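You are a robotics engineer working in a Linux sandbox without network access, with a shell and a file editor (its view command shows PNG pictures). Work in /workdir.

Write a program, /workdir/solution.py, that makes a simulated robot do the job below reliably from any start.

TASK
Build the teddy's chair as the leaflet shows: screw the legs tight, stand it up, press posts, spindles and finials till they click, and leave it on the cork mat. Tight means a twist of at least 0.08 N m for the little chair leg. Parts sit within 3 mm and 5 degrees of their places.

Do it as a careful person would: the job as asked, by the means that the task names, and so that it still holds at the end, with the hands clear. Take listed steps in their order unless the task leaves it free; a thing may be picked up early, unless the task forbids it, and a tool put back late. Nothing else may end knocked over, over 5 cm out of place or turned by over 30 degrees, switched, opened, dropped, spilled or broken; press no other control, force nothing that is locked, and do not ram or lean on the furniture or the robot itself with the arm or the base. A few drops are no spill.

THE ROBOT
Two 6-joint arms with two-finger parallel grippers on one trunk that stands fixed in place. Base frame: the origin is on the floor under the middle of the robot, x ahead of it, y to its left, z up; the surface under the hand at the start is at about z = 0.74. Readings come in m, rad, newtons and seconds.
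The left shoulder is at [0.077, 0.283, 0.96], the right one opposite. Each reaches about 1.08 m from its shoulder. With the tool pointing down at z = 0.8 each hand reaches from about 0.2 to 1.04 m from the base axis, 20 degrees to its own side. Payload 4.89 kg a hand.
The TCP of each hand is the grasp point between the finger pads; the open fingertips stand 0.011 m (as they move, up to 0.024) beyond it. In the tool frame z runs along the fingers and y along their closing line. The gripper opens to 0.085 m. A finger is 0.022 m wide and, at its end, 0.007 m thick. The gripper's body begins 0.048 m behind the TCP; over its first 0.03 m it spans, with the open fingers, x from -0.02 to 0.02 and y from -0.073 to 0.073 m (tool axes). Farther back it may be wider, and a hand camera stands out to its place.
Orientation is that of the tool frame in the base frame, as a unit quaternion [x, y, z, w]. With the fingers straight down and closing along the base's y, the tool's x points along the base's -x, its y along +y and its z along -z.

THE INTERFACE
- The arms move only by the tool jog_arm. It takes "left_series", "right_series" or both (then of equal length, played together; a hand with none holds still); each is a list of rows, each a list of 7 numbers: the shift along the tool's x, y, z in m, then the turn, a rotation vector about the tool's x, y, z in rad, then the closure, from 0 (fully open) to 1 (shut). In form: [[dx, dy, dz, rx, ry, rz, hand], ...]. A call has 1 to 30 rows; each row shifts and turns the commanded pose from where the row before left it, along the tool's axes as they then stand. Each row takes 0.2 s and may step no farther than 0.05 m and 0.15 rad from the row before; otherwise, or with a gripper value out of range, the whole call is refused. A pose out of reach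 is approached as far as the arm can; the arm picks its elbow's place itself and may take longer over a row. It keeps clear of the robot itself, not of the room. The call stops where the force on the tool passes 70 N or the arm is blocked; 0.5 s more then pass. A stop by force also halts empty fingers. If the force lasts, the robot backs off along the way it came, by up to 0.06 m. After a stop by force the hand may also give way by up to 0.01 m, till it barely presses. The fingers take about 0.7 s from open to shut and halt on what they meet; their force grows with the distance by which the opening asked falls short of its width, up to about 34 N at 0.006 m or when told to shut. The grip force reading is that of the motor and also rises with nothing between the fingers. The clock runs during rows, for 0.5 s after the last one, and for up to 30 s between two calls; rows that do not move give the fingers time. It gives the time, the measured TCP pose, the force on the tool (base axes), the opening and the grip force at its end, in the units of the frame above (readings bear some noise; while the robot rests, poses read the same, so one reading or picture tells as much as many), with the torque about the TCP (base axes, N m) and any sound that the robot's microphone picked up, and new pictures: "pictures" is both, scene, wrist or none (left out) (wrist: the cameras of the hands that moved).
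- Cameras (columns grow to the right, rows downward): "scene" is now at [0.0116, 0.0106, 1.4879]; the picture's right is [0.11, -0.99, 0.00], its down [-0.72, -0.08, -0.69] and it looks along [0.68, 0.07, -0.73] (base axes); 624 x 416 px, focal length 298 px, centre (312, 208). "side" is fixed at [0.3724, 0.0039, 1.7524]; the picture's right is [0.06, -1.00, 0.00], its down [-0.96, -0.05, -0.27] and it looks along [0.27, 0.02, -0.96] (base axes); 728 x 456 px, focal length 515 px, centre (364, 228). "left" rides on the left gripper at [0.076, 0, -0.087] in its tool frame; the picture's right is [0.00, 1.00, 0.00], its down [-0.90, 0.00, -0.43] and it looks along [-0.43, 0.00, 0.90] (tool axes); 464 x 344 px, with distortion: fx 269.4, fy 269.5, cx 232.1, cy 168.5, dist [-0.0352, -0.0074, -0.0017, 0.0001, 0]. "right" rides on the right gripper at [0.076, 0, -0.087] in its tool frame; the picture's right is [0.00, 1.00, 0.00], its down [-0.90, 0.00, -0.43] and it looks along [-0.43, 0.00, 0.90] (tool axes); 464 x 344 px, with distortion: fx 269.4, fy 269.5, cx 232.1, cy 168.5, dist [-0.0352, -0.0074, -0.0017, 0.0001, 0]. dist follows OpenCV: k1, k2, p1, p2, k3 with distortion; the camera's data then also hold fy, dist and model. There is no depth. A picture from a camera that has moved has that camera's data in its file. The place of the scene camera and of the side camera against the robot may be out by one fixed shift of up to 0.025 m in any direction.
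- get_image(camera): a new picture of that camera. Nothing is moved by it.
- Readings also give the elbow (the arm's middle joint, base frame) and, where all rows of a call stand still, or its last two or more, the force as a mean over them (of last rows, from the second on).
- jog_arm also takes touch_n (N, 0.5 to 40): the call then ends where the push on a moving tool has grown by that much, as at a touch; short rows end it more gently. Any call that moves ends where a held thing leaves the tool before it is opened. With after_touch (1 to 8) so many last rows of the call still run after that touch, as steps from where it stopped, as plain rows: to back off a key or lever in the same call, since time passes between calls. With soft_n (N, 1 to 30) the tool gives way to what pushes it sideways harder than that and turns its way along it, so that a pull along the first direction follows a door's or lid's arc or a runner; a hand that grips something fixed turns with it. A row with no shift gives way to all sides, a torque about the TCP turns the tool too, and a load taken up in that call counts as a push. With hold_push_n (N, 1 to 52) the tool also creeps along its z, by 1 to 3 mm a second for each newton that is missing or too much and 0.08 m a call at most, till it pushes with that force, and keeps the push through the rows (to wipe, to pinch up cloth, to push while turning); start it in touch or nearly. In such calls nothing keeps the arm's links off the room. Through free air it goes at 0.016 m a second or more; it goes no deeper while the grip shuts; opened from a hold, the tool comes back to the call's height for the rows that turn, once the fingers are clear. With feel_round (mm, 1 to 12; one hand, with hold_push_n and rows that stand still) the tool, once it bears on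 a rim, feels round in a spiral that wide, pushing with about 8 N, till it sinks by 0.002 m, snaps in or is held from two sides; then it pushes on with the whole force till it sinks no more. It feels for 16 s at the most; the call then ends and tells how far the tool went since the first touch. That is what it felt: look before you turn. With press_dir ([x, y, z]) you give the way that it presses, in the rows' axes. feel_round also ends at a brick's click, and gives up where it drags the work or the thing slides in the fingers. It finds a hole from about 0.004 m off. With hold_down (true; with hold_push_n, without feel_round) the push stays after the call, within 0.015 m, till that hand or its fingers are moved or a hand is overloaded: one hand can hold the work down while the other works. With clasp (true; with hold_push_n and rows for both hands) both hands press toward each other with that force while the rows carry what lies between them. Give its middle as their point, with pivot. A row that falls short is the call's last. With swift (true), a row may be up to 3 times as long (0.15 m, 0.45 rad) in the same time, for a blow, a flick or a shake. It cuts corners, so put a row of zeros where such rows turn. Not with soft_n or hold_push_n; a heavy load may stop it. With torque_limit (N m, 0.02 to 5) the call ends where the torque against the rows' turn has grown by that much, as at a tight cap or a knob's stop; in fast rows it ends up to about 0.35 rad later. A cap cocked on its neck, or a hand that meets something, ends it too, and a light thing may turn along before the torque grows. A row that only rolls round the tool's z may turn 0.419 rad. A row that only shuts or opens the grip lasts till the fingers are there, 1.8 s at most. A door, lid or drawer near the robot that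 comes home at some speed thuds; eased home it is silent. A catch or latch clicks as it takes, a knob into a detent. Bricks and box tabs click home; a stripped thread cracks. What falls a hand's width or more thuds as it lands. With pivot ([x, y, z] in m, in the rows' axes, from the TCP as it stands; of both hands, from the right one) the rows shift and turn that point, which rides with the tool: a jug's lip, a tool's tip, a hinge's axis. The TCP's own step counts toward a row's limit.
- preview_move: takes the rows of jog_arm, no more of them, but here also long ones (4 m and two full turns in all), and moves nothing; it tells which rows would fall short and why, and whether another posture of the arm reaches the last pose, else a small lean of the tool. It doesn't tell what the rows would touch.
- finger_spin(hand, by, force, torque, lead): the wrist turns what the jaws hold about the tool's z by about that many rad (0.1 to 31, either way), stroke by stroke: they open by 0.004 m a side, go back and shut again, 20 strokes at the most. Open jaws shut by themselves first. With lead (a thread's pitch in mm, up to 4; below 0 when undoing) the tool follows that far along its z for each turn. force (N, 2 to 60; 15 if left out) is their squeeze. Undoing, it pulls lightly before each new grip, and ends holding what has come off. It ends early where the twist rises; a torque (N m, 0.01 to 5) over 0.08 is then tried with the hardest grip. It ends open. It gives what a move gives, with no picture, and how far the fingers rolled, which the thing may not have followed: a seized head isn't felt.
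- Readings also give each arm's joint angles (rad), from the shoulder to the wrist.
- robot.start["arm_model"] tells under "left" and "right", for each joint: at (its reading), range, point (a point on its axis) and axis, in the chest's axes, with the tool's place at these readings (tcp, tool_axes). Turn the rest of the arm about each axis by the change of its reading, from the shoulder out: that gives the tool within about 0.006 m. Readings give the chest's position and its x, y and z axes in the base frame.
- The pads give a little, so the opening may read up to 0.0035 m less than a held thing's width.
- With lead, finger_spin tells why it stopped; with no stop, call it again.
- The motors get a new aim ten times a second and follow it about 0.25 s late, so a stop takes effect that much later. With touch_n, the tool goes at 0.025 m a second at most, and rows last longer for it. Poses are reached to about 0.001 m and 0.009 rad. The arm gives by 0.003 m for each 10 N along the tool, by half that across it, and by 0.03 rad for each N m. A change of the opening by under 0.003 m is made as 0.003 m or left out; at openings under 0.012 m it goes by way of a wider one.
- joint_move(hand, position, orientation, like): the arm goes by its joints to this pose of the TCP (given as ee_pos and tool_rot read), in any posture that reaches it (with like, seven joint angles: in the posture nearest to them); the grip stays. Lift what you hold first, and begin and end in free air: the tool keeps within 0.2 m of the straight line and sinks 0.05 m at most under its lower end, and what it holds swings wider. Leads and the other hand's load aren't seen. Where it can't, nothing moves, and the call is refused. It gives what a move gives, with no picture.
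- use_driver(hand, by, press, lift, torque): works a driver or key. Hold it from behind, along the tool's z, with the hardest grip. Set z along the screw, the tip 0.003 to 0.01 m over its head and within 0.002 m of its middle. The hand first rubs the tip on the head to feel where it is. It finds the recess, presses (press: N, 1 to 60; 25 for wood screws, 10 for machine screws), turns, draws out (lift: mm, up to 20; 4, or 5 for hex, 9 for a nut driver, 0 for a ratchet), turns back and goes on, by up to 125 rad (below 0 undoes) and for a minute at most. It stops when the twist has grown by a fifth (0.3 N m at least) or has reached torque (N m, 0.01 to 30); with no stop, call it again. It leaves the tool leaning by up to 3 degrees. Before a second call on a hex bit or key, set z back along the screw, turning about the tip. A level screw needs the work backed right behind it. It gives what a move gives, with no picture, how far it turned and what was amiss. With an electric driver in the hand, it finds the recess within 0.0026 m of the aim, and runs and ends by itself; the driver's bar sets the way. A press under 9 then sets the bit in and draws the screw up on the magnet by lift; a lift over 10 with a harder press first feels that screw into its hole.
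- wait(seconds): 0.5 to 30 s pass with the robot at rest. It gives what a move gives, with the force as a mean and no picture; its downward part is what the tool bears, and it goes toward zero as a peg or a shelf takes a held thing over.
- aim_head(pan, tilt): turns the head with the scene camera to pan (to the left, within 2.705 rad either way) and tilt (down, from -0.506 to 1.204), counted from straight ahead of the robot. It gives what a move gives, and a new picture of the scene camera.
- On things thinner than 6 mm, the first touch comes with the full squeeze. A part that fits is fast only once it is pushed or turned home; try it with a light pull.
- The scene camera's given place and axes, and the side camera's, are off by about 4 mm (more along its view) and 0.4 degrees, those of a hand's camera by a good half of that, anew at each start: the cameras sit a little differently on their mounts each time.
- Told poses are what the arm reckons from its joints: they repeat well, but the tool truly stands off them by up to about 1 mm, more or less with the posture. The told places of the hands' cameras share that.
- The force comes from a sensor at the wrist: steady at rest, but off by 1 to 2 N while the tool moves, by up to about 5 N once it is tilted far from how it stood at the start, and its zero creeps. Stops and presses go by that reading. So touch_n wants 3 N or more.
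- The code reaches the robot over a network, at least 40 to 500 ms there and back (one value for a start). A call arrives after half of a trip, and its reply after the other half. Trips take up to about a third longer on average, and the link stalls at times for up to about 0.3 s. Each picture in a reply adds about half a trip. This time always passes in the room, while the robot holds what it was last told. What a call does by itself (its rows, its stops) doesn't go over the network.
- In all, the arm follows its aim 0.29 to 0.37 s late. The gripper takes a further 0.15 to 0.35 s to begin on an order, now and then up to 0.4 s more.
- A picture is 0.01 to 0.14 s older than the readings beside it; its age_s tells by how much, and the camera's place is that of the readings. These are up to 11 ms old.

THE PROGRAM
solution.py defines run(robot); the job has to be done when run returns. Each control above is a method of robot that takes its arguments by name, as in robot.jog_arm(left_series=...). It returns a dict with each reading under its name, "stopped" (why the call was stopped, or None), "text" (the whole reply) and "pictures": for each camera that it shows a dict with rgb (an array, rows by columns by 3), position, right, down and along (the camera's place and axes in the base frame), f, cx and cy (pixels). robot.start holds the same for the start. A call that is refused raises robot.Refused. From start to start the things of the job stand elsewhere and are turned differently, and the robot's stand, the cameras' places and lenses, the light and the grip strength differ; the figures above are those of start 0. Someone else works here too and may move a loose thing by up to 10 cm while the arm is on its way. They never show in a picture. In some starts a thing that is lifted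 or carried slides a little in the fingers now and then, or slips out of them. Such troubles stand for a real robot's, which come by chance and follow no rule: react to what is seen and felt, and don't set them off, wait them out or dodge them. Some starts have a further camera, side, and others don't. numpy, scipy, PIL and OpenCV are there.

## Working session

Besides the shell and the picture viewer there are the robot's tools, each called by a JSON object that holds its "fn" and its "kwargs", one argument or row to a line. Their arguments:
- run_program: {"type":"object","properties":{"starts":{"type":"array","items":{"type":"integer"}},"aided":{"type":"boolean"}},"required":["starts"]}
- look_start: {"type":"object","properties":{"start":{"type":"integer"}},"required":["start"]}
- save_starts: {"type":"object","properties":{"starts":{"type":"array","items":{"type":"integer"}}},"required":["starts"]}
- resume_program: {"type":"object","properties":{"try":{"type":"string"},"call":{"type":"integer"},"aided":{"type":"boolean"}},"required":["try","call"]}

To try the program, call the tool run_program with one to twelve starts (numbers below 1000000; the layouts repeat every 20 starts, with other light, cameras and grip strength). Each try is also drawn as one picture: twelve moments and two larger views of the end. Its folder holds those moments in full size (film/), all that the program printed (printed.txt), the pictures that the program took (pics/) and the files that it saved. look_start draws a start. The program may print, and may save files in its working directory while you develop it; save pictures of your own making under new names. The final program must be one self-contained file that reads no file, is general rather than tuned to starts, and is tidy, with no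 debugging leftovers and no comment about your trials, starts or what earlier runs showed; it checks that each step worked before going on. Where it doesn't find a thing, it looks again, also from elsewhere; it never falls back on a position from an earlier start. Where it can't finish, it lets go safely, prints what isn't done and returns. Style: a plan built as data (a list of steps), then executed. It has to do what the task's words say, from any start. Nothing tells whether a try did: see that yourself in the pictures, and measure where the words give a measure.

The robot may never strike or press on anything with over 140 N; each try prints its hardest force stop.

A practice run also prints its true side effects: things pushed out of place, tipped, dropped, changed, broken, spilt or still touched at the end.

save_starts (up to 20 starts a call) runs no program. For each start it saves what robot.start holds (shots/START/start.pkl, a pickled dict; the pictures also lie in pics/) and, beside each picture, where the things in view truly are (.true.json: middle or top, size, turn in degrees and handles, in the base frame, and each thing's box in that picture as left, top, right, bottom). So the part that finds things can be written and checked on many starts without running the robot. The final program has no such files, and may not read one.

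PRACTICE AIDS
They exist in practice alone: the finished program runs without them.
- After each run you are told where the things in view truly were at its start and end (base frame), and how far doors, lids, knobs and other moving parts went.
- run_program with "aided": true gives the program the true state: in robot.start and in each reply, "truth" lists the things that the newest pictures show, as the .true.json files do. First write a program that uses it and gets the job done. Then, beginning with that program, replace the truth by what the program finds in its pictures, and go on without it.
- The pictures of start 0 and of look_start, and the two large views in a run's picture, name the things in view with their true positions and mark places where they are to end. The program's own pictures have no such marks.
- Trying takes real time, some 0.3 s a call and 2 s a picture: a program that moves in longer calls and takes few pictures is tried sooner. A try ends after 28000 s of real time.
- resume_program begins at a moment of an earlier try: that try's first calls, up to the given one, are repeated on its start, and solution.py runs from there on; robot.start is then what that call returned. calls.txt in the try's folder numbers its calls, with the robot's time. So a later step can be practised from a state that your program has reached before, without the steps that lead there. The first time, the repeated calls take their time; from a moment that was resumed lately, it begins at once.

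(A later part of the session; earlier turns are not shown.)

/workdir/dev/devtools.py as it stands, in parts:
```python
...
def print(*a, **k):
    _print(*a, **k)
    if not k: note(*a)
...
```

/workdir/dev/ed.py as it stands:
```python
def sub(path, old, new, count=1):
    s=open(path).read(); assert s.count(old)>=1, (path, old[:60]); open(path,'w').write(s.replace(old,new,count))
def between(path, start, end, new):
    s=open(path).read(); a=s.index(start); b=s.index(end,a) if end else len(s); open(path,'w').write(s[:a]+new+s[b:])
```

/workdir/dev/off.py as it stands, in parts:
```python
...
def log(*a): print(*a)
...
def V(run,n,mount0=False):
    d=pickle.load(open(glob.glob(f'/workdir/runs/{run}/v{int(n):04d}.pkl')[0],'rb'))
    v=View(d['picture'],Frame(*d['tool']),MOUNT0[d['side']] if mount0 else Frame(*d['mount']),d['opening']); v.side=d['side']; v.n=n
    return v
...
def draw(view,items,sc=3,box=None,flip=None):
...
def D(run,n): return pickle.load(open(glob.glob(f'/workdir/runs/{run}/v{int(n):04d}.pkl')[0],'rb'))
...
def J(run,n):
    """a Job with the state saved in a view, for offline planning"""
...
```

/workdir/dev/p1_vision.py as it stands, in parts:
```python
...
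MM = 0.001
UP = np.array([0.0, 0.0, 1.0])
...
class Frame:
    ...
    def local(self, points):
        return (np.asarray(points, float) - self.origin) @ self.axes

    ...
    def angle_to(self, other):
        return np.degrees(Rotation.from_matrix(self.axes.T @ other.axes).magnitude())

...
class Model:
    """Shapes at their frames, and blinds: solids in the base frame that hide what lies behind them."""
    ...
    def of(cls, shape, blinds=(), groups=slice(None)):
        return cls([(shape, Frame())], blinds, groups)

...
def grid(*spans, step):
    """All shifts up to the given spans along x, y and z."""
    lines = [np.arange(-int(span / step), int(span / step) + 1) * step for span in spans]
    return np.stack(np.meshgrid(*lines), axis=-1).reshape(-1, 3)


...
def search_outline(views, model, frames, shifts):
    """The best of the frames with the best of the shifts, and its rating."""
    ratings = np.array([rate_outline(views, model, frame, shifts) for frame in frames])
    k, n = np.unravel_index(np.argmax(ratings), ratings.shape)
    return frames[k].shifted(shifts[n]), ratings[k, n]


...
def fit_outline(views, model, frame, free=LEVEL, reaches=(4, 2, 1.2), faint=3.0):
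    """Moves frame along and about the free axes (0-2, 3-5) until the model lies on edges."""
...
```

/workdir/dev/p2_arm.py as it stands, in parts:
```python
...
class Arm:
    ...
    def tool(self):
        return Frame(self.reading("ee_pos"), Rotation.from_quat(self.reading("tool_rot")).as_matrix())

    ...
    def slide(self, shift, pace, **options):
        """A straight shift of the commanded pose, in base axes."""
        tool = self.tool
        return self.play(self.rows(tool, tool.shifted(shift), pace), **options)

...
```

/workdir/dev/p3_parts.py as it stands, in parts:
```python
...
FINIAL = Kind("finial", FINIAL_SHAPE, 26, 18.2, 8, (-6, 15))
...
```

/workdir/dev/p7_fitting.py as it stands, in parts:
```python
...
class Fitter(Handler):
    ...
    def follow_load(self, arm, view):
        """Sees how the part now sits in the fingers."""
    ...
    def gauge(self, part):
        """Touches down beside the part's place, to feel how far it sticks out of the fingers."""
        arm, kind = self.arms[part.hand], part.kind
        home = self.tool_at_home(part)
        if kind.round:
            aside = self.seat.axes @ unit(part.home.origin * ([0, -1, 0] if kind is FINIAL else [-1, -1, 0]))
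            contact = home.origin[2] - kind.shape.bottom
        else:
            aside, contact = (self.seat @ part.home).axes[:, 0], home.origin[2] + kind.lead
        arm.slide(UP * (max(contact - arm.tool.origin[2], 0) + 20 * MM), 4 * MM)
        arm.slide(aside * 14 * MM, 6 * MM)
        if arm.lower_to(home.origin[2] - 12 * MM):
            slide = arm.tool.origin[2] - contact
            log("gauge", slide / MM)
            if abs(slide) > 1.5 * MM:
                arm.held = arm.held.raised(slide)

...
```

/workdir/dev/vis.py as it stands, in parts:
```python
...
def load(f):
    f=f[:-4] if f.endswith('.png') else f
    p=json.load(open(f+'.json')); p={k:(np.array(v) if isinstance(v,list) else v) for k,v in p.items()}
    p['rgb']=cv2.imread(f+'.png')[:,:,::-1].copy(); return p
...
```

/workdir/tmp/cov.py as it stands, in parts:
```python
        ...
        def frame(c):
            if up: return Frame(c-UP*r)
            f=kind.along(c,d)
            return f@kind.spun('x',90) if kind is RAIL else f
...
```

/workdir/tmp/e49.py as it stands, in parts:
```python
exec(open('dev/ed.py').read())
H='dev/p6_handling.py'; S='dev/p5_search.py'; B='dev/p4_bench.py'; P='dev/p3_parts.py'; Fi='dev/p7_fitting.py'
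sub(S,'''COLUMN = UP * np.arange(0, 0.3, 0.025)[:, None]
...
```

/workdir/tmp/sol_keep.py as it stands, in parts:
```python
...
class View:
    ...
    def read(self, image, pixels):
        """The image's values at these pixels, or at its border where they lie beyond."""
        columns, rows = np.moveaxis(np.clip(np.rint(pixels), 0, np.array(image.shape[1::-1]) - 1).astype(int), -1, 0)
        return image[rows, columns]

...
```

```bash
cd /workdir; for d in runs/048_start{33,45,51,52,54,56}; do echo == $d; cut -c1-140 $d/printed.txt | uniq -c; done; for s in 38 41 48 52; do echo $s $(ls runs/048_start$s/state_* | sed 's/.*state_//; s/.txt//' | tr '\n' ' '); done
```

```text
== runs/048_start33
      1 press in part 6 (back post): DEV drop
      2 put on part 9 (armrest): the armrest does not sit well in the hand
      1 press in part 13 (spindle): DEV drop
      1 press in part 13 (spindle): the spindle did not go in
      1 put on part 14 (top rail): DEV drop
      2 press in part 16 (finial): the finial did not go in
      1 The chair is built and stands on the mat.
== runs/048_start45
      1 screw in part 1 (leg): the leg did not go in
      1 press in part 8 (short post): DEV drop
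      1 press in part 12 (spindle): DEV drop
      1 press in part 16 (finial): DEV drop
      1 The chair is built and stands on the mat.
== runs/048_start51
      1 press in part 6 (back post): the back post did not click
      1 press in part 7 (short post): DEV drop
      4 press in part 7 (short post): the short post is not to be found
      1 press in part 13 (spindle): DEV drop
      1 press in part 15 (finial): DEV drop
      1 The chair is built and stands on the mat.
== runs/048_start52
      1 put on part 9 (armrest): DEV drop
      1 put on part 9 (armrest): the armrest is not to be found
      4 put on part 9 (armrest): the hand did not get a good hold of the armrest
      2 put on part 9 (armrest): the armrest is not to be found
      1 put on part 9 (armrest): an armrest did not go down onto its posts
      1 press in part 11 (spindle): DEV drop
      1 press in part 11 (spindle): the right arm does not get to [0.69 0.31 1.13]: out of reach
      1 press in part 11 (spindle): the right arm does not get to [0.68 0.27 1.13]: out of reach
      1 press in part 11 (spindle): the right arm does not get to [0.66 0.23 1.13]: out of reach
      1 press in part 11 (spindle): the right arm does not get to [ 0.64 -0.48  0.82]: out of reach
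      1 put on part 14 (top rail): DEV drop
      1 put on part 14 (top rail): the seat is not seen well enough
      1 put on part 14 (top rail): the right arm does not get to [ 0.66 -0.49  0.82]: stopped in row 13 (right hand): the force on the tool passed i
      1 put on part 14 (top rail): the right arm does not get to [ 0.66 -0.49  0.82]: stopped in row 15 (right hand): the force on the tool passed i
      1 put on part 14 (top rail): the right arm does not get to [ 0.66 -0.49  0.82]: stopped in row 14 (right hand): the force on the tool passed i
      1 put on part 14 (top rail): the right arm does not get to [ 0.66 -0.49  0.82]: stopped in row 16 (right hand): the force on the tool passed i
      1 put on part 14 (top rail): the right arm does not get to [ 0.66 -0.49  0.82]: stopped in row 14 (right hand): the force on the tool passed i
      2 put on part 14 (top rail): the right arm does not get to [ 0.66 -0.49  0.82]: stopped in row 22 (right hand): the force on the tool passed i
      1 put on part 14 (top rail): the right arm does not get to [ 0.66 -0.49  0.82]: stopped in row 14 (right hand): the force on the tool passed i
      1 put on part 14 (top rail): the right arm does not get to [ 0.66 -0.49  0.82]: stopped in row 11 (right hand): the force on the tool passed i
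      4 put on part 14 (top rail): there is no room to put the top rail down
      1 let go: the right arm does not get to [ 0.66 -0.49  0.82]: stopped in row 22 (right hand): the force on the tool passed its limit at 98 N (t
      1 let go: the right arm does not get to [ 0.66 -0.49  0.82]: stopped in row 16 (right hand): the force on the tool passed its limit at 79 N (t
      1 let go: the right arm does not get to [ 0.66 -0.49  0.82]: stopped in row 22 (right hand): the force on the tool passed its limit at 100 N (
      1 let go: the right arm does not get to [ 0.66 -0.49  0.82]: stopped in row 15 (right hand): the force on the tool passed its limit at 75 N (t
      1 let go: the right arm does not get to [ 0.66 -0.49  0.82]: stopped in row 14 (right hand): the force on the tool passed its limit at 70 N (t
      1 let go: the right hand lost what it held
      1 Not done: put on part 14 (top rail); press in part 15 (finial); press in part 16 (finial); look the chair over
== runs/048_start54
      1 screw in part 2 (leg): the left hand lost what it held
      1 put on part 9 (armrest): DEV drop
      1 put on part 9 (armrest): the armrest is not to be found
      1 press in part 13 (spindle): DEV drop
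      1 put on part 14 (top rail): DEV drop
      1 put on part 14 (top rail): something is in the way of the top rail
      1 The chair is built and stands on the mat.
== runs/048_start56
      1 press in part 7 (short post): DEV drop
      1 press in part 11 (spindle): DEV drop
      1 press in part 12 (spindle): the spindle did not go in
      1 press in part 15 (finial): DEV drop
      1 press in part 15 (finial): the finial is not to be found
      1 The chair is built and stands on the mat.
38 0003 0016 0018 0032 0034 0076 0088 0130 0173 0213 0250
41 0003 0016 0018 0032 0034 0072 0084 0126 0173 0273 0310 0328 0350 0484 0506 0547 0621 0698 0842
48 0003 0016 0018 0032 0034 0078 0092 0135 0183 0230 0268 0287 0304 0325 0342 0381 0425 0659 0679 0698
52 0003 0016 0018 0032 0034 0074 0123 0170 0211 0248 0267 0285 0303 0321 0759 0826 0976 0993 1009
```

```bash
cd /workdir; sed -n '/STEP 15/,/STEP 16/p' runs/048_start52/log.txt | grep -v "^    TRUE \[\|freely\|lead " | cut -c1-210 | tail -62
```

```text
    TRUEPART [] mine [638.25 339.32 772.93] [ 0.36 -0.93 -0.  ] 97
#534 t=1346.2 nudge left [669.2 103.3 923.3] mm, yaw -179.70, tilt 165.00 [-23.78 -41.7    0.  ]
#541 t=1384.0 seat 0.81 0.94 [650.1  30.8 887. ] mm, yaw 162.57, tilt 0.00 [0.11 0.31 0.  ]
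#566 t=1428.4 suspects [(0.43, array([641., 338., 774.])), (0.35, array([625., -33., 954.])), (0.28, array([665.,  95., 951.]))]
    TRUELOST 8 {'name': 'armrest', 'centre': [0.689, 0.052, 0.892], 'size': [0.027, 0.13, 0.01], 'yaw': 60.0, 'tilt': 0, 'foot_top_z': [0.887, 0.897]}
#573 t=1466.1 closely left Fit(frame=[642.5 340.3 775.5] mm, yaw 127.39, tilt 101.40, share=0.38596491228070173, shares=array([0.33, 0.  , 0.  , 0.45]))
    TRUEPART [] mine [637.89 338.69 774.48] [ 0.34 -0.94 -0.06] 101
put on part 9 (armrest): the armrest is not to be found
#573 t=1466.1 TROUBLE
#580 t=1481.0 seat 0.82 0.92 [650.2  30.8 887. ] mm, yaw 162.59, tilt 0.00 [-0.01 -0.1   0.  ]
#605 t=1524.7 suspects [(0.47, array([655.,  76., 910.])), (0.69, array([667., 141., 749.])), (0.41, array([639., 340., 771.])), (0.31, array([624., -29., 956.])), (0.31, array([664.,  94., 952.]))]
    TRUELOST 8 {'name': 'armrest', 'centre': [0.689, 0.052, 0.892], 'size': [0.027, 0.13, 0.01], 'yaw': 60.0, 'tilt': 0, 'foot_top_z': [0.887, 0.897]}
#612 t=1568.0 closely left Fit(frame=[678.7 136.1 751.9] mm, yaw 149.89, tilt 83.76, share=0.4504950495049505, shares=array([0.54, 0.22, 0.16, 0.25]))
    TRUEPART [] mine [680.16 140.82 752.47] [-0.96  0.29 -0.03] 84
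#617 t=1586.1 closely left Fit(frame=[674.9  55.1 895.8] mm, yaw -17.07, tilt 60.95, share=0.45320197044334976, shares=array([0.49, 0.15, 0.32, 0.76]))
    TRUEPART [(array([11.39, -6.53, -6.23]), 60.0, 0)] mine [677.61  58.53 898.23] [ 0.83 -0.54 -0.16] 61
#622 t=1605.2 closely left Fit(frame=[642.2 344.9 767.7] mm, yaw 130.59, tilt 102.01, share=0.41496598639455784, shares=array([0.38, 0.  , 0.  , 0.48]))
    TRUEPART [] mine [637.58 343.26 766.69] [ 0.35 -0.93 -0.08] 102
put on part 9 (armrest): the armrest is not to be found
#622 t=1605.2 TROUBLE
#629 t=1620.2 seat 0.81 0.93 [650.2  30.9 887. ] mm, yaw 162.60, tilt 0.00 [ 0.   -0.04  0.  ]
#654 t=1663.3 suspects [(0.95, array([674.,  56., 904.])), (0.55, array([657.,  67., 900.])), (0.46, array([638., 339., 771.])), (0.26, array([621., -31., 956.])), (0.39, array([662.,  97., 950.]))]
    TRUELOST 8 {'name': 'armrest', 'centre': [0.689, 0.052, 0.892], 'size': [0.027, 0.13, 0.01], 'yaw': 60.0, 'tilt': 0, 'foot_top_z': [0.887, 0.897]}
#661 t=1702.2 closely left Fit(frame=[688.8  47.  901.1] mm, yaw -24.09, tilt 173.52, share=0.5798816568047337, shares=array([0.57, 0.  , 0.  , 0.59]))
    TRUEPART [(array([ 0.73,  4.81, -4.12]), 60.0, 0)] mine [688.27  47.19 896.12] [-0.91  0.41  0.11] 174
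#667 t=1723.2 closely left Fit(frame=[680.   50.1 898.4] mm, yaw -29.77, tilt 50.28, share=0.4435483870967742, shares=array([0.38, 0.63, 0.26, 0.6 ]))
    TRUEPART [(array([ 6.55, -1.05, -9.57]), 60.0, 0)] mine [682.45  53.05 901.57] [ 0.81 -0.57 -0.08] 50
#673 t=1744.7 closely left Fit(frame=[640.5 341.3 769.2] mm, yaw 110.94, tilt 102.89, share=0.30409356725146197, shares=array([0.27, 0.  , 0.  , 0.35]))
    TRUEPART [] mine [635.91 339.5  768.09] [ 0.36 -0.93  0.  ] 103
#673 t=1744.7 grasp 7.8 left lean 6 [-25.   0.  26.] [ 0.  0. -1.] [0. 0. 0.] (-3.602089511679469, 0.11205198394435656)
#678 t=1759.5 grip 0.0264 [-0.12  0.52  0.31]
#679 t=1761.3 carry 7 [1059, 1021, 994, 1032, 1070, 1070, 1075] 0
#681 t=1765.8 seat 0.88 0.95 [650.1  30.7 887. ] mm, yaw 162.65, tilt 0.00 [0.01 0.18 0.  ]
#681 t=1765.8 held 0.55 [0.77 0.3  0.5  0.31] [24.71  0.   26.21] [1.17 0.59 0.03] 4.900866468929406
    TRUEHELD [(array([-0.83,  1.  ,  5.43]), 9)] seat [(array([-0.11, -0.72, -9.  ]), -0.7, 0)]
#685 t=1771.6 held 0.59 [0.65 0.22 0.5  0.79] [24.92 -0.78 26.09] [-0.33 -0.13 -0.  ] 1.657438554983687
    TRUEHELD [(array([-0.24,  0.18,  5.5 ]), 4)] seat [(array([-0.11, -0.72, -9.  ]), -0.7, 0)]
#685 t=1771.6 peg 0.55 [-1.17  0.    0.  ]
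#696 t=1788.8 thread [ -0.02   0.04 122.11] False
#698 t=1797.0 down [ 0.45  0.19 62.71] 1.4100000000000001
#699 t=1798.3 down [ 0.45  0.19 62.71] 1.11
#700 t=1799.6 down [ 0.36  0.16 62.71] 1.01
#704 t=1818.9 gauge -51.23800184197091
put on part 9 (armrest): an armrest did not go down onto its posts
#704 t=1818.9 TROUBLE
#708 t=1824.6 carry 32 [1071, 1033, 1018, 980, 943, 981, 1019, 1019, 1020, 1020, 1019, 981, 943, 905, 867, 829, 815, 815, 815, 815, 797, 797, 797, 797, 797, 797, 797, 797, 797, 777, 777, 777] 45
#713 t=1838.5 laid [-0.15  0.82 50.62]
#720 t=1858.2 closely left Fit(frame=[610.7 499.1 751.5] mm, yaw 19.72, tilt 177.68, share=0.9596774193548387, shares=array([0.91, 0.  , 0.  , 0.99]))
    TRUEPART [(array([-0.8 ,  0.79, -1.46]), 111.0, 0)] mine [610.8  499.21 746.46] [-0.94 -0.34 -0.04] 178
#720 t=1858.2 grasp 3.0 left lean 0 [ 0.  0. 25.] [ 0.  0. -1.] [0. 0. 0.] (-1.6521040566333776, 0.3725688904251747)
#725 t=1873.1 grip 0.0257 [ 0.2  -0.31  0.54]
#726 t=1874.9 carry 29 [802, 782, 782, 802, 802, 802, 827, 827, 827, 827, 827, 827, 833, 871, 909, 946, 985, 1010, 1031, 1069, 1069, 1069, 1069, 1049, 1020, 1031, 1069, 1069, 1074] 0
#729 t=1884.1 seat 0.84 0.89 [649.9  30.8 887. ] mm, yaw 162.49, tilt 0.00 [0.22 0.03 0.  ]
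#729 t=1884.1 held 0.81 [0.75 1.   0.53 0.96] [ 0.06  0.   25.53] [0.83 0.37 0.  ] 1.7355788418709448
    TRUEHELD [(array([-0.23,  0.33,  1.06]), 1)] seat [(array([ 0.11, -0.76, -9.  ]), -0.5, 0)]
#734 t=1891.3 held 0.81 [0.77 1.   0.53 0.88] [ 0.85 -0.35 25.53] [0.06 0.02 0.  ] 0.12802385427911034
    TRUEHELD [(array([ 0.09, -0.38,  0.85]), 2)] seat [(array([ 0.11, -0.76, -9.  ]), -0.5, 0)]
#734 t=1891.3 peg 1.0 [0.04 0.53 0.  ]
#752 t=1915.9 thread [  0.2    0.21 122.27] False
#754 t=1924.1 down [-1.53  0.65 61.17] 1.1099999999999999
#755 t=1926.1 push 8 [625.  -32.3 973.6] [-0.9  1.   8.5]
#759 t=1931.0 STEP 16 put on part 10 (armrest)
```

```bash
cd /workdir; sed -n '/STEP 15/,/STEP 16/p' runs/048_start33/log.txt | grep -v "^    TRUE \[\|freely\|lead " | cut -c1-190 | head -22; echo; sed -n '/STEP 22/,/STEP 23/p' runs/048_start33/log.txt | grep -v "^    TRUE \[\|freely\|lead " | cut -c1-170 | head -30; echo;  sed -n '/STEP 12/,/STEP 13/p' runs/048_start51/log.txt | grep -v "^    TRUE \[\|freely\|lead " | cut -c1-150 | head -30
```

```text
#387 t=930.1 STEP 15 put on part 9 (armrest)
#390 t=940.2 tray 0.99 [0.18 0.03 0.  ]
#390 t=940.2 part armrest 0.86 [0.35 0.25 0.  ] 0.02
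#394 t=947.6 grip 0.0257
#395 t=949.4 carry 28 [816, 816, 816, 816, 816, 816, 816, 816, 816, 816, 816, 816, 839, 876, 914, 928, 950, 959, 995, 995, 995, 995, 970, 989, 1027, 1065, 1065, 1070] 90
#397 t=957.6 seat 0.89 0.92 [743.1  17.3 887. ] mm, yaw -174.22, tilt 0.00 [ 0.61 -0.78  0.  ]
#397 t=957.6 held 0.44 [0.45 0.11 0.6  0.65] [ 0.47  0.   21.9 ] [1.58 0.55 0.01] 2.9867920776022467
put on part 9 (armrest): the armrest does not sit well in the hand
#397 t=957.6 TROUBLE
#401 t=963.4 carry 3 [1071, 1065, 1070] 0
#403 t=966.2 seat 0.85 0.93 [742.7  17.3 887. ] mm, yaw -174.29, tilt 0.00 [ 0.38 -0.03  0.  ]
#403 t=966.2 held 0.43 [0.51 0.15 0.4  0.54] [ 0.47  0.   21.9 ] [1.6  0.45 0.  ] 3.0837759112855836
put on part 9 (armrest): the armrest does not sit well in the hand
#403 t=966.2 TROUBLE
#407 t=972.0 carry 31 [1070, 1065, 1065, 1065, 1027, 995, 995, 995, 995, 995, 995, 957, 925, 925, 887, 849, 816, 816, 816, 816, 816, 816, 798, 798, 798, 798, 798, 798, 778, 778, 816] 0
#411 t=988.3 laid [ 0.16 -0.53  5.2 ]
#419 t=1012.8 closely left Fit(frame=[789.3 515.4 749.7] mm, yaw 167.94, tilt 177.57, share=0.9141104294478528, shares=array([0.88, 0.  , 0.  , 0.95]))
    TRUEPART [(array([0.77, 0.8 , 0.3 ]), -102.0, 0)] mine [789.23 515.2  744.7 ] [ 0.98 -0.21 -0.01] 178
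#419 t=1012.8 grasp 4.0 left lean 0 [ 0.  0. 26.] [ 0.  0. -1.] [0. 0. 0.] (150.5565080723993, 0.19081177836480845)
#429 t=1035.6 grip 0.0257 [-0.43 -0.1   0.2 ]
#430 t=1037.5 carry 31 [801, 783, 783, 803, 803, 803, 803, 803, 803, 821, 821, 821, 821, 821, 821, 854, 892, 930, 962, 1000, 1000, 1000, 1000, 1000, 1000, 1000, 1032, 1070, 1070, 1070, 1075]
#433 t=1047.0 seat 0.86 0.89 [743.2  17.4 887. ] mm, yaw -174.20, tilt 0.00 [-0.51  0.02  0.  ]

#769 t=1849.9 STEP 22 press in part 16 (finial)
#771 t=1856.5 tray 1.0 [ 0.09 -0.15  0.  ]
#771 t=1856.5 part finial 0.91 [-0.23  0.09  0.  ] 0.0
#774 t=1862.6 grip 0.0181
#775 t=1864.5 carry 19 [809, 807, 807, 807, 807, 807, 807, 807, 807, 843, 881, 919, 957, 995, 1021, 1047, 1085, 1085, 1093] 0
#777 t=1870.5 seat 0.87 0.85 [743.4  18.  887. ] mm, yaw -173.90, tilt 0.00 [-0.14 -0.49  0.  ]
    TRUEHELD [] seat [(array([ 0.56,  0.02, -9.  ]), -0.1, 0)]
#780 t=1876.7 touch True [-0.23 -0.03  4.8 ]
#783 t=1884.3 gauge 6.800677803940891
press in part 16 (finial): the finial did not go in
#783 t=1884.3 TROUBLE
#789 t=1892.6 carry 3 [1114, 1092, 1100] 0
#791 t=1895.9 seat 0.87 0.87 [743.3  17.9 887. ] mm, yaw -173.99, tilt 0.00 [0.16 0.1  0.  ]
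    TRUEHELD [] seat [(array([ 0.71,  0.14, -9.  ]), -0.0, 0)]
#794 t=1902.6 touch False [-0.07 -0.33 -2.1 ]
#797 t=1910.1 gauge -0.20024377029725926
press in part 16 (finial): the finial did not go in
#797 t=1910.1 TROUBLE
#803 t=1918.3 carry 28 [1114, 1092, 1092, 1054, 1016, 982, 982, 982, 944, 906, 868, 830, 814, 814, 814, 814, 814, 814, 814, 814, 814, 814, 814, 814, 794, 794, 794, 827] 4
#807 t=1934.9 laid [ 0.26  0.32 -3.6 ]
#815 t=1958.1 closely left Fit(frame=[788.  516.5 740.2] mm, yaw -11.83, tilt 0.44, share=0.8197674418604651, shares=array([0.82]))
    TRUEPART [] mine [788.03 516.55 752.48] [0.01 0.   1.  ] 0
#815 t=1958.1 grasp 1.8 left lean 0 [ 0.  0. 26.] [-0. -0. -1.] [0. 0. 0.] (27.487860639261744, 0.19179925462350167)
#822 t=1975.5 grip 0.0184 [-0.03  0.45  0.17]
#823 t=1977.3 carry 25 [802, 788, 788, 796, 808, 808, 808, 808, 808, 808, 808, 808, 808, 808, 808, 831, 869, 907, 945, 983, 1021, 1048, 1086, 1086, 1094] 0
#825 t=1984.7 seat 0.84 0.84 [743.8  17.4 887. ] mm, yaw -174.18, tilt 0.00 [-0.5   0.56  0.  ]
    TRUEHELD [] seat [(array([ 0.16,  0.64, -9.  ]), 0.2, 0)]
#828 t=1991.3 touch True [-0.02 -0.06  1.93]
#829 t=1993.4 TEXT heard: snap
#829 t=1993.4 push 13 [ 679.7   77.  1064.6] [ 0.3 -1.2 13.4]

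#270 t=630.2 STEP 12 press in part 6 (back post)
#272 t=635.7 tray 1.0 [ 0.68 -0.07  0.  ]
#272 t=635.7 part back post 0.8 [ 0.47 -0.14  0.  ] 0.0
#276 t=643.9 grip 0.0115
#277 t=645.8 carry 25 [914, 914, 914, 914, 914, 914, 914, 914, 914, 914, 914, 914, 914, 914, 894, 927, 965, 1003, 1041, 1041, 1041, 1041, 1041, 1041, 
#279 t=653.0 seat 0.92 0.9 [661.8  -8.5 887. ] mm, yaw 158.52, tilt 0.00 [-0.41  0.05  0.  ]
    TRUEHELD [(array([ 0.36, -0.01,  0.1 ]), 0)] seat [(array([-0.8,  0.5, -9. ]), 0.5, 0)]
#283 t=662.8 touch True [-0.41 -0.2   1.4 ]
#284 t=664.8 push 13 [583.2 -48.3 985.8] [-1.7 -1.3 13.8]
#285 t=666.8 push 21 [583.8 -48.6 985.1] [-1.1 -0.4 21.2]
#292 t=675.6 seat 0.86 0.92 [661.7  -8.5 887. ] mm, yaw 158.49, tilt 0.00 [0.13 0.01 0.  ]
#296 t=683.1 push 25 [ 584.5  -48.3 1049.4] [-1.1 -0.4 24.8]
#297 t=685.1 push 33 [ 585.   -48.1 1049.4] [-1.6 -0.4 32.5]
#298 t=687.2 push 42 [ 584.9  -47.5 1049.1] [-2.4 -1.3 42.2]
#299 t=689.3 push 52 [ 584.7  -47.9 1048.9] [-2.9 -1.2 52.3]
press in part 6 (back post): the back post did not click
#304 t=696.6 TROUBLE
#311 t=706.0 seat 0.85 0.88 [661.2  -7.8 887. ] mm, yaw 159.47, tilt 0.00 [ 0.66 -0.41  0.  ]
#315 t=713.1 TEXT heard: snap
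#315 t=713.1 push 25 [ 584.4  -49.3 1049.4] [-1.8 -0.2 25.2]
#319 t=718.0 STEP 13 press in part 7 (short post)
```

```bash
cd /workdir; python3 - <<'E'
import glob,re,numpy as np
rows=[]
for f in sorted(glob.glob('runs/0[2-4]*/log.txt')):
    L=open(f).read().split('\n'); step=''
    for i,l in enumerate(L):
        if ' STEP ' in l: step=l.split('(')[-1][:7]
        m=re.match(r'#(\d+) t=\S+ held (\S+) (\[.*?\]) (\[.*?\]) (\[.*?\]) (\S+)',l)
        if m: rows.append((float(m[2]),f[5:16],m[1],step,m[3],m[5],m[6][:4],L[i+1][:70] if 'TRUEHELD' in L[i+1] else ''))
rows.sort()
print(len(rows)); 
for r in rows[:16]: print(*r)
E
cat > tmp/a6.py <<'E'
exec(open('/workdir/dev/off.py').read())
def truth(*a,**k): pass
R_='048_start52'
for n in sorted(int(f[-8:-4]) for f in glob.glob(f'/workdir/runs/{R_}/v10[1-4]*.pkl'))[:5]:
    j=J(R_,n); v=V(R_,n); arm=j.arms[v.side]
    if arm.load:
        try: j.follow_load(arm,v)
        except Trouble as t: print(n,t)
E
python3 tmp/a6.py
```

```text
172
0.43 048_start33 403 armrest [0.51 0.15 0.4  0.54] [1.6  0.45 0.  ] 3.08 
0.44 048_start33 397 armrest [0.45 0.11 0.6  0.65] [1.58 0.55 0.01] 2.98 
0.51 023_start23 819 top rai [0.46 0.   0.38] [-25.51   0.24   0.  ] 0.60     TRUEHELD [(array([-4.68,  0.14,  8.9 ]), 0)] seat [(array([ 0.08, 
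0.55 048_start52 681 armrest [0.77 0.3  0.5  0.31] [1.17 0.59 0.03] 4.90     TRUEHELD [(array([-0.83,  1.  ,  5.43]), 9)] seat [(array([-0.11, 
0.56 023_start26 466 armrest [0.63 0.7  0.33 0.38] [ 0.6   0.35 -0.03] 3.64     TRUEHELD [(array([ 0.69, -0.35,  0.51]), 2)] seat [(array([-0.16, 
0.59 048_start52 685 armrest [0.65 0.22 0.5  0.79] [-0.33 -0.13 -0.  ] 1.65     TRUEHELD [(array([-0.24,  0.18,  5.5 ]), 4)] seat [(array([-0.11, 
0.61 023_start25 697 armrest [0.68 0.78 0.   0.38] [0.06 0.97 0.  ] 0.39     TRUEHELD [(array([-0.53,  0.56,  0.62]), 3)] seat [(array([ 0.34, 
0.65 048_start54 526 armrest [0.76 0.81 0.   0.36] [ 0.31 -0.11  0.02] 1.01     TRUEHELD [(array([ 0.82,  0.37, -0.07]), 1)] seat [(array([-0.04, 
0.66 023_start26 471 armrest [0.76 0.85 0.5  0.38] [0.67 0.54 0.  ] 0.37     TRUEHELD [(array([ 0.9 , -0.89,  1.45]), 2)] seat [(array([-0.16, 
0.66 023_start27 1969 armrest [0.75 1.   0.   0.28] [ 1.64  0.51 -0.01] 3.96     TRUEHELD [(array([ 0.54, -0.72,  2.2 ]), 3)] seat [(array([-1.  , 
0.68 022_start17 439 armrest [0.87 0.67 0.   0.38] [-0.15 -0.24 -0.  ] 0.93     TRUEHELD [(array([-0.82,  0.18, -0.16]), 1)] seat [(array([-0.14, 
0.68 023_start27 1973 armrest [0.69 1.   0.75 0.44] [0.48 0.64 0.  ] 1.01     TRUEHELD [(array([ 0.89, -0.3 ,  2.16]), 2)] seat [(array([-1.  , 
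0.68 026_start33 518 top rai [0.73 0.85 0.27] [ 0.09 -0.15 -0.  ] 0.40 
0.68 026_start36 470 top rai [0.75 0.87 0.14] [0.25 0.22 0.  ] 0.34 
0.7 026_start37 468 top rai [0.84 0.   0.07] [-0.53  0.07  0.  ] 0.05 
0.7 026_start43 448 top rai [0.79 0.62 0.38] [-0.35 -0.04  0.  ] 0.83 
held 0.38 [0.35 0.43 0.  ] [ 0.48  0.   28.9 ] [24.79 -0.86  0.2 ] 2.196640449130225
1026 the top rail does not sit well in the hand
held 0.33 [0.34 0.33 0.25] [ 0.48  0.   28.9 ] [-6.23 -1.64 -0.  ] 0.1802687157701769
1028 the top rail does not sit well in the hand
held 0.21 [0.19 0.2  0.29] [ 0.48  0.   28.9 ] [-1.11 -0.71 -0.  ] 1.26348473127478
1030 the top rail does not sit well in the hand
held 0.16 [0.12 0.25 0.2 ] [ 0.48  0.   28.9 ] [ 4.04 -0.22 -0.02] 0.9197602899448012
1032 the top rail does not sit well in the hand
```

```bash
cd /workdir; cat > tmp/a7.py <<'E'
exec(open('/workdir/dev/off.py').read())
def truth(*a,**k): pass
ims=[]
for R_,n in (('048_start33',397),('048_start33',433)):
    j=J(R_,n); v=V(R_,n); arm=j.arms[v.side]; f=v.tool@arm.held; model=Model.of(arm.load.kind.shape)
    fit=fit_outline([v], model, f, (0, 1, 4, 5), (3, 1.5, 1)); print(fit, f.local(fit.frame.origin)/MM, f.angle_to(fit.frame))
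    f2,_=search_outline([v], model, [f], grid(24 * MM, 0, 0, step=MM) @ f.axes.T); print(f.local(f2.origin)/MM)
    fit2=fit_outline([v], model, f, (0, 1), (2, 1.5, 1)); print(fit2, f.local(fit2.frame.origin)/MM)
    print([(t['name'],(np.array(t['centre'])-f(UP*5*MM))@v.tool.axes/MM,t['yaw'],t.get('tilt')) for t in D(R_,n)['truth'] if 'armrest' in t['name']], f.yaw)
    ims.append(draw(v,[(model,f,(255,255,0)),(model,fit.frame)],sc=2))
cv2.imwrite('/workdir/tmp/b.png',np.hstack(ims))
E
python3 tmp/a7.py; sed -n '/^def fit_outline/,$p' dev/p1_vision.py; grep -n "def rate_outline" -A24 dev/p1_vision.py
```

```text
Fit(frame=[ 743.2  -50.2 1048.3] mm, yaw -174.66, tilt 2.97, share=np.float64(0.42962962962962964), shares=array([0.42, 0.11, 0.53, 0.73])) [ 1.57  0.55 -0.  ] 3.0587362236592157
[ 2. -0.  0.]
Fit(frame=[ 742.8  -50.5 1048.3] mm, yaw -174.27, tilt 0.00, share=np.float64(0.41044776119402987), shares=array([0.27, 0.74, 0.38, 0.46])) [ 2.02  0.73 -0.  ]
[('armrest', array([-78.33, 303.98, 280.53]), -101.0, 0), ('armrest', array([-0.24, -0.5 ,  7.3 ]), 96.0, 9)] -174.27173229776042
Fit(frame=[ 743.5  -49.5 1048.2] mm, yaw -174.19, tilt 0.25, share=np.float64(0.8636363636363636), shares=array([0.79, 1.  , 0.76, 1.  ])) [-0.56  0.36  0.  ] 0.08496650400996042
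[-1.  0. -0.]
Fit(frame=[ 743.5  -49.4 1048.2] mm, yaw -174.14, tilt 0.32, share=np.float64(0.8571428571428571), shares=array([0.76, 1.  , 0.82, 1.  ])) [-0.55  0.33 -0.  ]
[('armrest', array([-78.94, 303.96, 280.17]), -101.0, 0), ('armrest', array([-0.12,  0.14,  0.2 ]), 96.0, 1)] -174.13944666225743
def fit_outline(views, model, frame, free=LEVEL, reaches=(4, 2, 1.2), faint=3.0):
    """Moves frame along and about the free axes (0-2, 3-5) until the model lies on edges."""
    free = list(free)
    for reach in mm(*reaches):
        found = [(k, measure_edges(view, frame, edges, reach)) for view in views
                 for k, edges in enumerate(model.outline(frame, view.camera.origin))]
        group = np.concatenate([np.full(len(m[0]), k) for k, m in found])
        points, across, offset, strength, pixel, seen = (
            np.concatenate(column) for column in zip(*(m for _, m in found)))
        usable = seen & (strength > faint)
        motion = np.c_[across, np.cross(points - frame.origin, across)]
        motion = np.c_[motion[:, :3] @ frame.axes, motion[:, 3:] @ frame.axes][:, free]
        swell = np.eye(found[-1][0] + 1)[group]
        design, wanted = np.c_[motion, swell] / pixel[:, None], offset / pixel
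        prior = np.diag([1 / (10 * MM) if axis < 3 else 1 / 0.1 for axis in free]
                        + [1 / (0.15 * MM)] * swell.shape[1])
        change = np.zeros(design.shape[1])
        for width in np.geomspace(max(reach / np.median(pixel), 0.6), 0.4, 8):
            weight = usable / (1 + ((wanted - design @ change) / width) ** 2) ** 2
            normal = design.T @ (design * weight[:, None]) + prior ** 2
            change = np.linalg.solve(normal, design.T @ (weight * wanted))
        twist = np.zeros(6)
        twist[free] = change[:len(free)]
        frame = frame @ Frame(twist[:3], Rotation.from_rotvec(twist[3:]).as_matrix())
    good = usable & (np.abs(wanted - design @ change) < 0.8)
    shares = (good @ swell) / np.maximum(seen @ swell, 0.5 * swell.sum(axis=0) + 0.1)
    return Fit(frame, good.sum() / max(seen.sum(), 0.3 * len(seen), 1), shares)
431:def rate_outline(views, model, frame, shifts):
432-    """For each shift of the frame, how well the outline runs along edges of the views: 0 to 1."""
433-    total = 0.0
434-    for view in views:
435-        edges = model.outline(frame, view.camera.origin)
436-        points = frame(np.concatenate([e.points for e in edges]))
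437-        tangents = np.concatenate([e.tangents for e in edges]) @ frame.axes.T
438-        run = (view.project(points + MM * tangents) - view.project(points)) @ [1, 1j]
439-        wanted = np.exp(-2j * np.angle(run)) / max(len(run), 1)
440-        total -= np.concatenate([(view.read(view.edges, view.project(points + batch[:, None])) @ wanted).real
441-                                 for batch in np.array_split(shifts, 1 + len(shifts) // 50)])
442-    return total / len(views)
443-
444-
445-def search_outline(views, model, frames, shifts):
446-    """The best of the frames with the best of the shifts, and its rating."""
447-    ratings = np.array([rate_outline(views, model, frame, shifts) for frame in frames])
448-    k, n = np.unravel_index(np.argmax(ratings), ratings.shape)
449-    return frames[k].shifted(shifts[n]), ratings[k, n]
450-
451-
452-def find_level(views, model, guess, span, turning, free=LEVEL):
453-    """Fits a thing that stands level within span and turning (degrees) of the guess."""
454-    frames = [guess @ Frame.level((0, 0, 0), yaw) for yaw in np.arange(-(turning // 2), turning // 2 + 1) * 2]
455-    frame, _ = search_outline(views, model, frames, grid(span, span, 0, step=max(1.5 * MM, span / 40)))
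```

View /workdir/tmp/b.png

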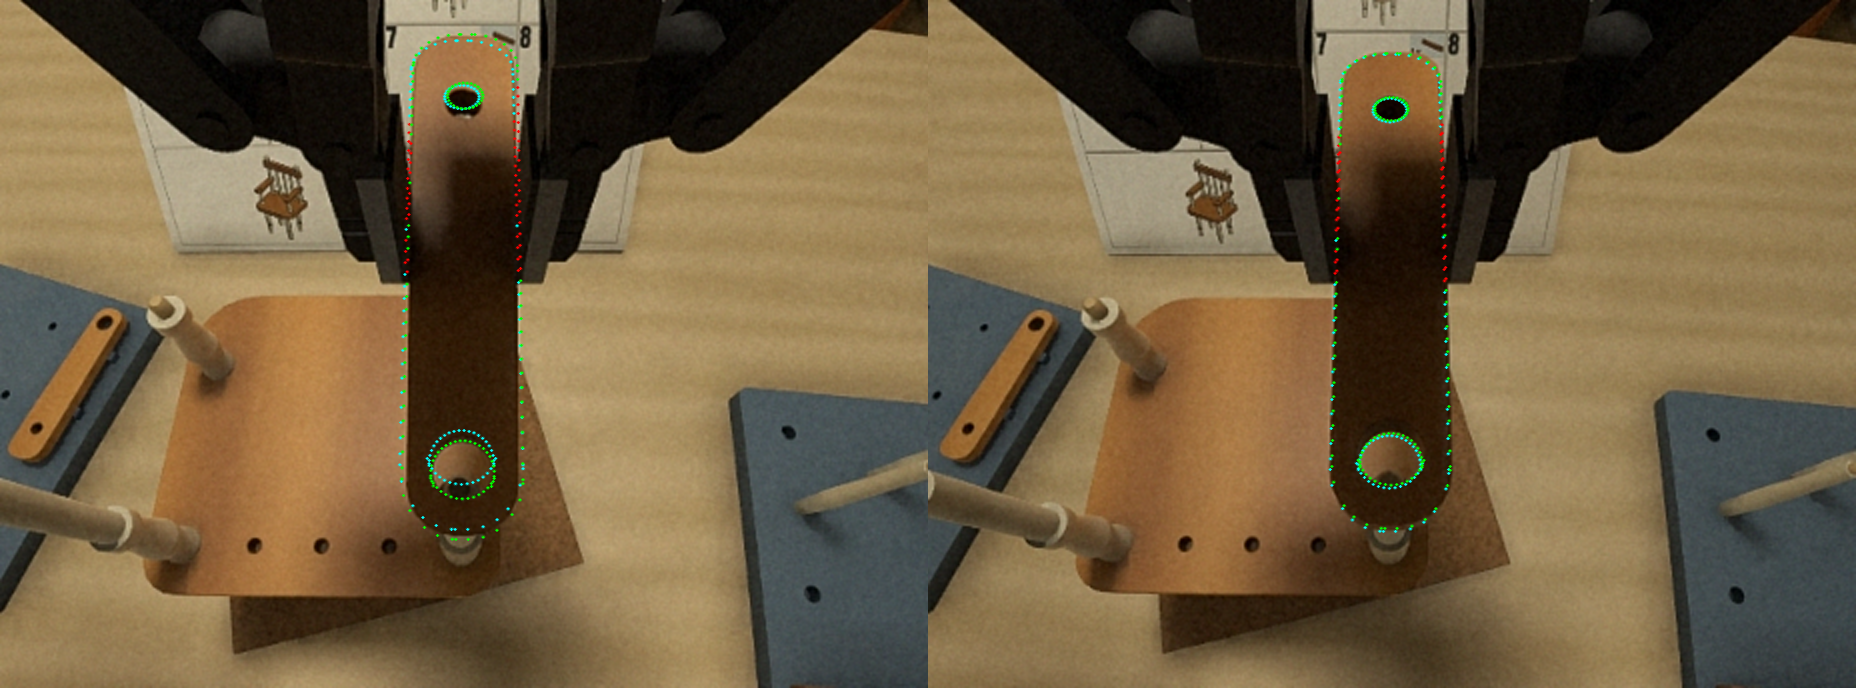

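```bash
cd /workdir; cat > tmp/e50.py <<'E'
exec(open('dev/ed.py').read())
sub('dev/p7_fitting.py','''        arm.slide(aside * 14 * MM, 6 * MM)
''','''        arm.slide(aside * (30 if kind is FINIAL else 14) * MM, 6 * MM)
''')
E
python3 tmp/e50.py; python3 - <<'E'
import glob,re,pickle
out=[]
for f in sorted(glob.glob('runs/0[2-4]*/log.txt')):
    L=open(f).read().split('\n'); seen=set()
    for i,l in enumerate(L):
        m=re.match(r'\s+TRUELOST (\d+) (\{.*\})',l)
        if m and int(m[1]) in (8,9,13):
            t=eval(m[2]); n=re.match(r'#(\d+)',L[i-1])
            if t['centre'][2]>0.85 and n:
                key=tuple(round(c,2) for c in t['centre'])
                out.append((f.split('/')[1],int(n[1]),int(m[1]),t))
                if key not in seen: print(f.split('/')[1],n[1],m[1],t['centre'],t['yaw'],t['tilt'])
                seen.add(key)
pickle.dump(out,open('tmp/flat_cases.pkl','wb')); print(len(out))
E
sed -n '/^class View/,/^class /p' dev/p1_vision.py | head -75; sed -n '/^class Model/,/^def /p' dev/p1_vision.py
```

```text
048_start48 740 13 [0.676, -0.111, 0.974] 28.0 0
048_start52 363 8 [0.689, 0.052, 0.892] 60.0 0
048_start54 462 8 [0.701, 0.0, 0.892] 76.0 0
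22
class View:
    """A picture with its camera. A hand camera's view also knows the tool and its opening."""

    def __init__(self, picture, tool=None, mount=None, opening=None):
        self.rgb = np.asarray(picture["rgb"], np.float32)
        self.focal = np.array([picture["f"], picture.get("fy", picture["f"])])
        self.centre = np.array([picture["cx"], picture["cy"]])
        self.lens = np.array(picture.get("dist", np.zeros(5)), float)
        axes = np.array([picture[key] for key in ("right", "down", "along")], float).T
        self.camera = Frame(picture["position"], Rotation.from_matrix(axes).as_matrix())
        self.tool, self.opening = None, opening
        if tool is not None:
            self.tool = Frame(tool.origin, self.camera.axes @ CAMERA_AXES.T)
            self.camera = self.tool @ mount

    def project(self, points, camera=None):
        local = (camera or self.camera).local(points)
        depth = np.maximum(local[..., 2], 1e-6)
        x, y = np.clip(local[..., 0] / depth, -2, 2), np.clip(local[..., 1] / depth, -2, 2)
        k1, k2, p1, p2, k3 = self.lens
        square = x * x + y * y
        gain = 1 + np.minimum(square, 2) * (k1 + np.minimum(square, 2) * (k2 + k3))
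        bent = np.stack([x * gain + 2 * p1 * x * y + p2 * (square + 2 * x * x),
                         y * gain + p1 * (square + 2 * y * y) + 2 * p2 * x * y], axis=-1)
        return self.centre + self.focal * bent

    def colours(self, points):
        pixels = self.project(points)
        where = [pixels[..., 1], pixels[..., 0]]
        return np.stack([map_coordinates(self.rgb[..., c], where, order=1, mode="nearest")
                         for c in range(3)], axis=-1)

    def shows(self, points, margin=2):
        """Whether the points lie in the picture and are not behind the fingers."""
        pixels = self.project(points)
        size = np.array(self.rgb.shape[1::-1]) - 1
        seen = np.all((pixels >= margin) & (pixels <= size - margin), axis=-1)
        if self.tool is None:
            return seen
        eye = self.tool.local(self.camera.origin)
        ray = self.tool.local(points) - eye
        for face in mm(13, 0, -13):
            share = (face - eye[0]) / np.minimum(ray[..., 0], -1e-6)
            side = np.abs(eye[1] + share * ray[..., 1]) - self.opening / 2
            back = 27 * MM - (eye[2] + share * ray[..., 2])
            seen &= ~((share < 1) & (back > 0) & (side > -2 * MM) & (side < 12 * MM + 0.7 * back))
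        return seen

    def rays(self, pixels):
        matrix = np.array([[self.focal[0], 0, self.centre[0]], [0, self.focal[1], self.centre[1]], [0, 0, 1]])
        flat = cv2.undistortPoints(np.array(pixels, float).reshape(-1, 1, 2), matrix, self.lens)[:, 0]
        return unit(np.c_[flat, np.ones(len(flat))] @ self.camera.axes.T).reshape(*np.shape(pixels)[:-1], 3)

    @cached_property
    def all_rays(self):
        return self.rays(np.stack(np.indices(self.rgb.shape[:2])[::-1], axis=-1))

    @cached_property
    def clear(self):
        """For each pixel, whether it shows the room and not the fingers."""
        return self.shows(self.camera.origin + 0.3 * self.all_rays)

    @cached_property
    def edges(self):
        """For each pixel a complex number: up to 1 at a clear edge, at twice its normal's angle."""
        logs = cv2.GaussianBlur(np.log(self.rgb + 16), (0, 0), 0.8)
        slope = np.gradient(logs, axis=1) + 1j * np.gradient(logs, axis=0)
        field = np.sum(slope ** 2, axis=-1) / (np.sum(np.abs(slope) ** 2, axis=-1) + 0.03 ** 2) * self.clear
        real, imaginary = (cv2.GaussianBlur(part, (0, 0), 0.7) for part in (field.real, field.imag))
        return real + 1j * imaginary

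    def read(self, image, pixels):
        """The image's values at these pixels, or at its border where they lie beyond."""
        columns, rows = np.moveaxis(np.clip(np.rint(pixels), 0, np.array(image.shape[1::-1]) - 1).astype(int), -1, 0)
        return image[rows, columns]
class Model:
    """Shapes at their frames, and blinds: solids in the base frame that hide what lies behind them."""

    SIGHT = np.r_[mm(*np.arange(-14, 14, 0.7)), mm(*np.arange(14, 240, 3))]

    def __init__(self, members, blinds=(), groups=slice(None)):
        self.members, self.blinds, self.groups = list(members), list(blinds), groups

    @classmethod
    def of(cls, shape, blinds=(), groups=slice(None)):
        return cls([(shape, Frame())], blinds, groups)

    def outline(self, frame, eye):
        """The Edges, in the model's frame, that are seen from eye when it stands at this frame."""
        eye, solids = frame.local(eye), self.members + [(shape, frame.inverse() @ at) for shape, at in self.blinds]
        return [only(edges, ~self.hidden(edges, eye, solids, own)) for own, member in enumerate(self.members)
                for edges in placed_edges(*member, eye)[self.groups]]

    def hidden(self, edges, eye, solids, own):
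        starts, rays = edges.points + 0.4 * MM * edges.outward, unit(eye - edges.points)
        hidden = np.zeros(len(starts), bool)
        for k, (shape, frame) in enumerate(solids):
            behind = k == own and isinstance(shape, Lathe)
            sight = self.SIGHT if behind else self.SIGHT[self.SIGHT > 0]
            near = meets(shape, frame.local(starts), rays @ frame.axes, 2 * MM)
            lines = frame.local(starts[near])[:, None] + sight[:, None] * (rays[near] @ frame.axes)[:, None]
            hidden[near] |= shape.holds(lines, 0.0 if k == own else 0.6 * MM).any(axis=1)
        return hidden


def box_corners(shape, frame, margin=0.0):
```

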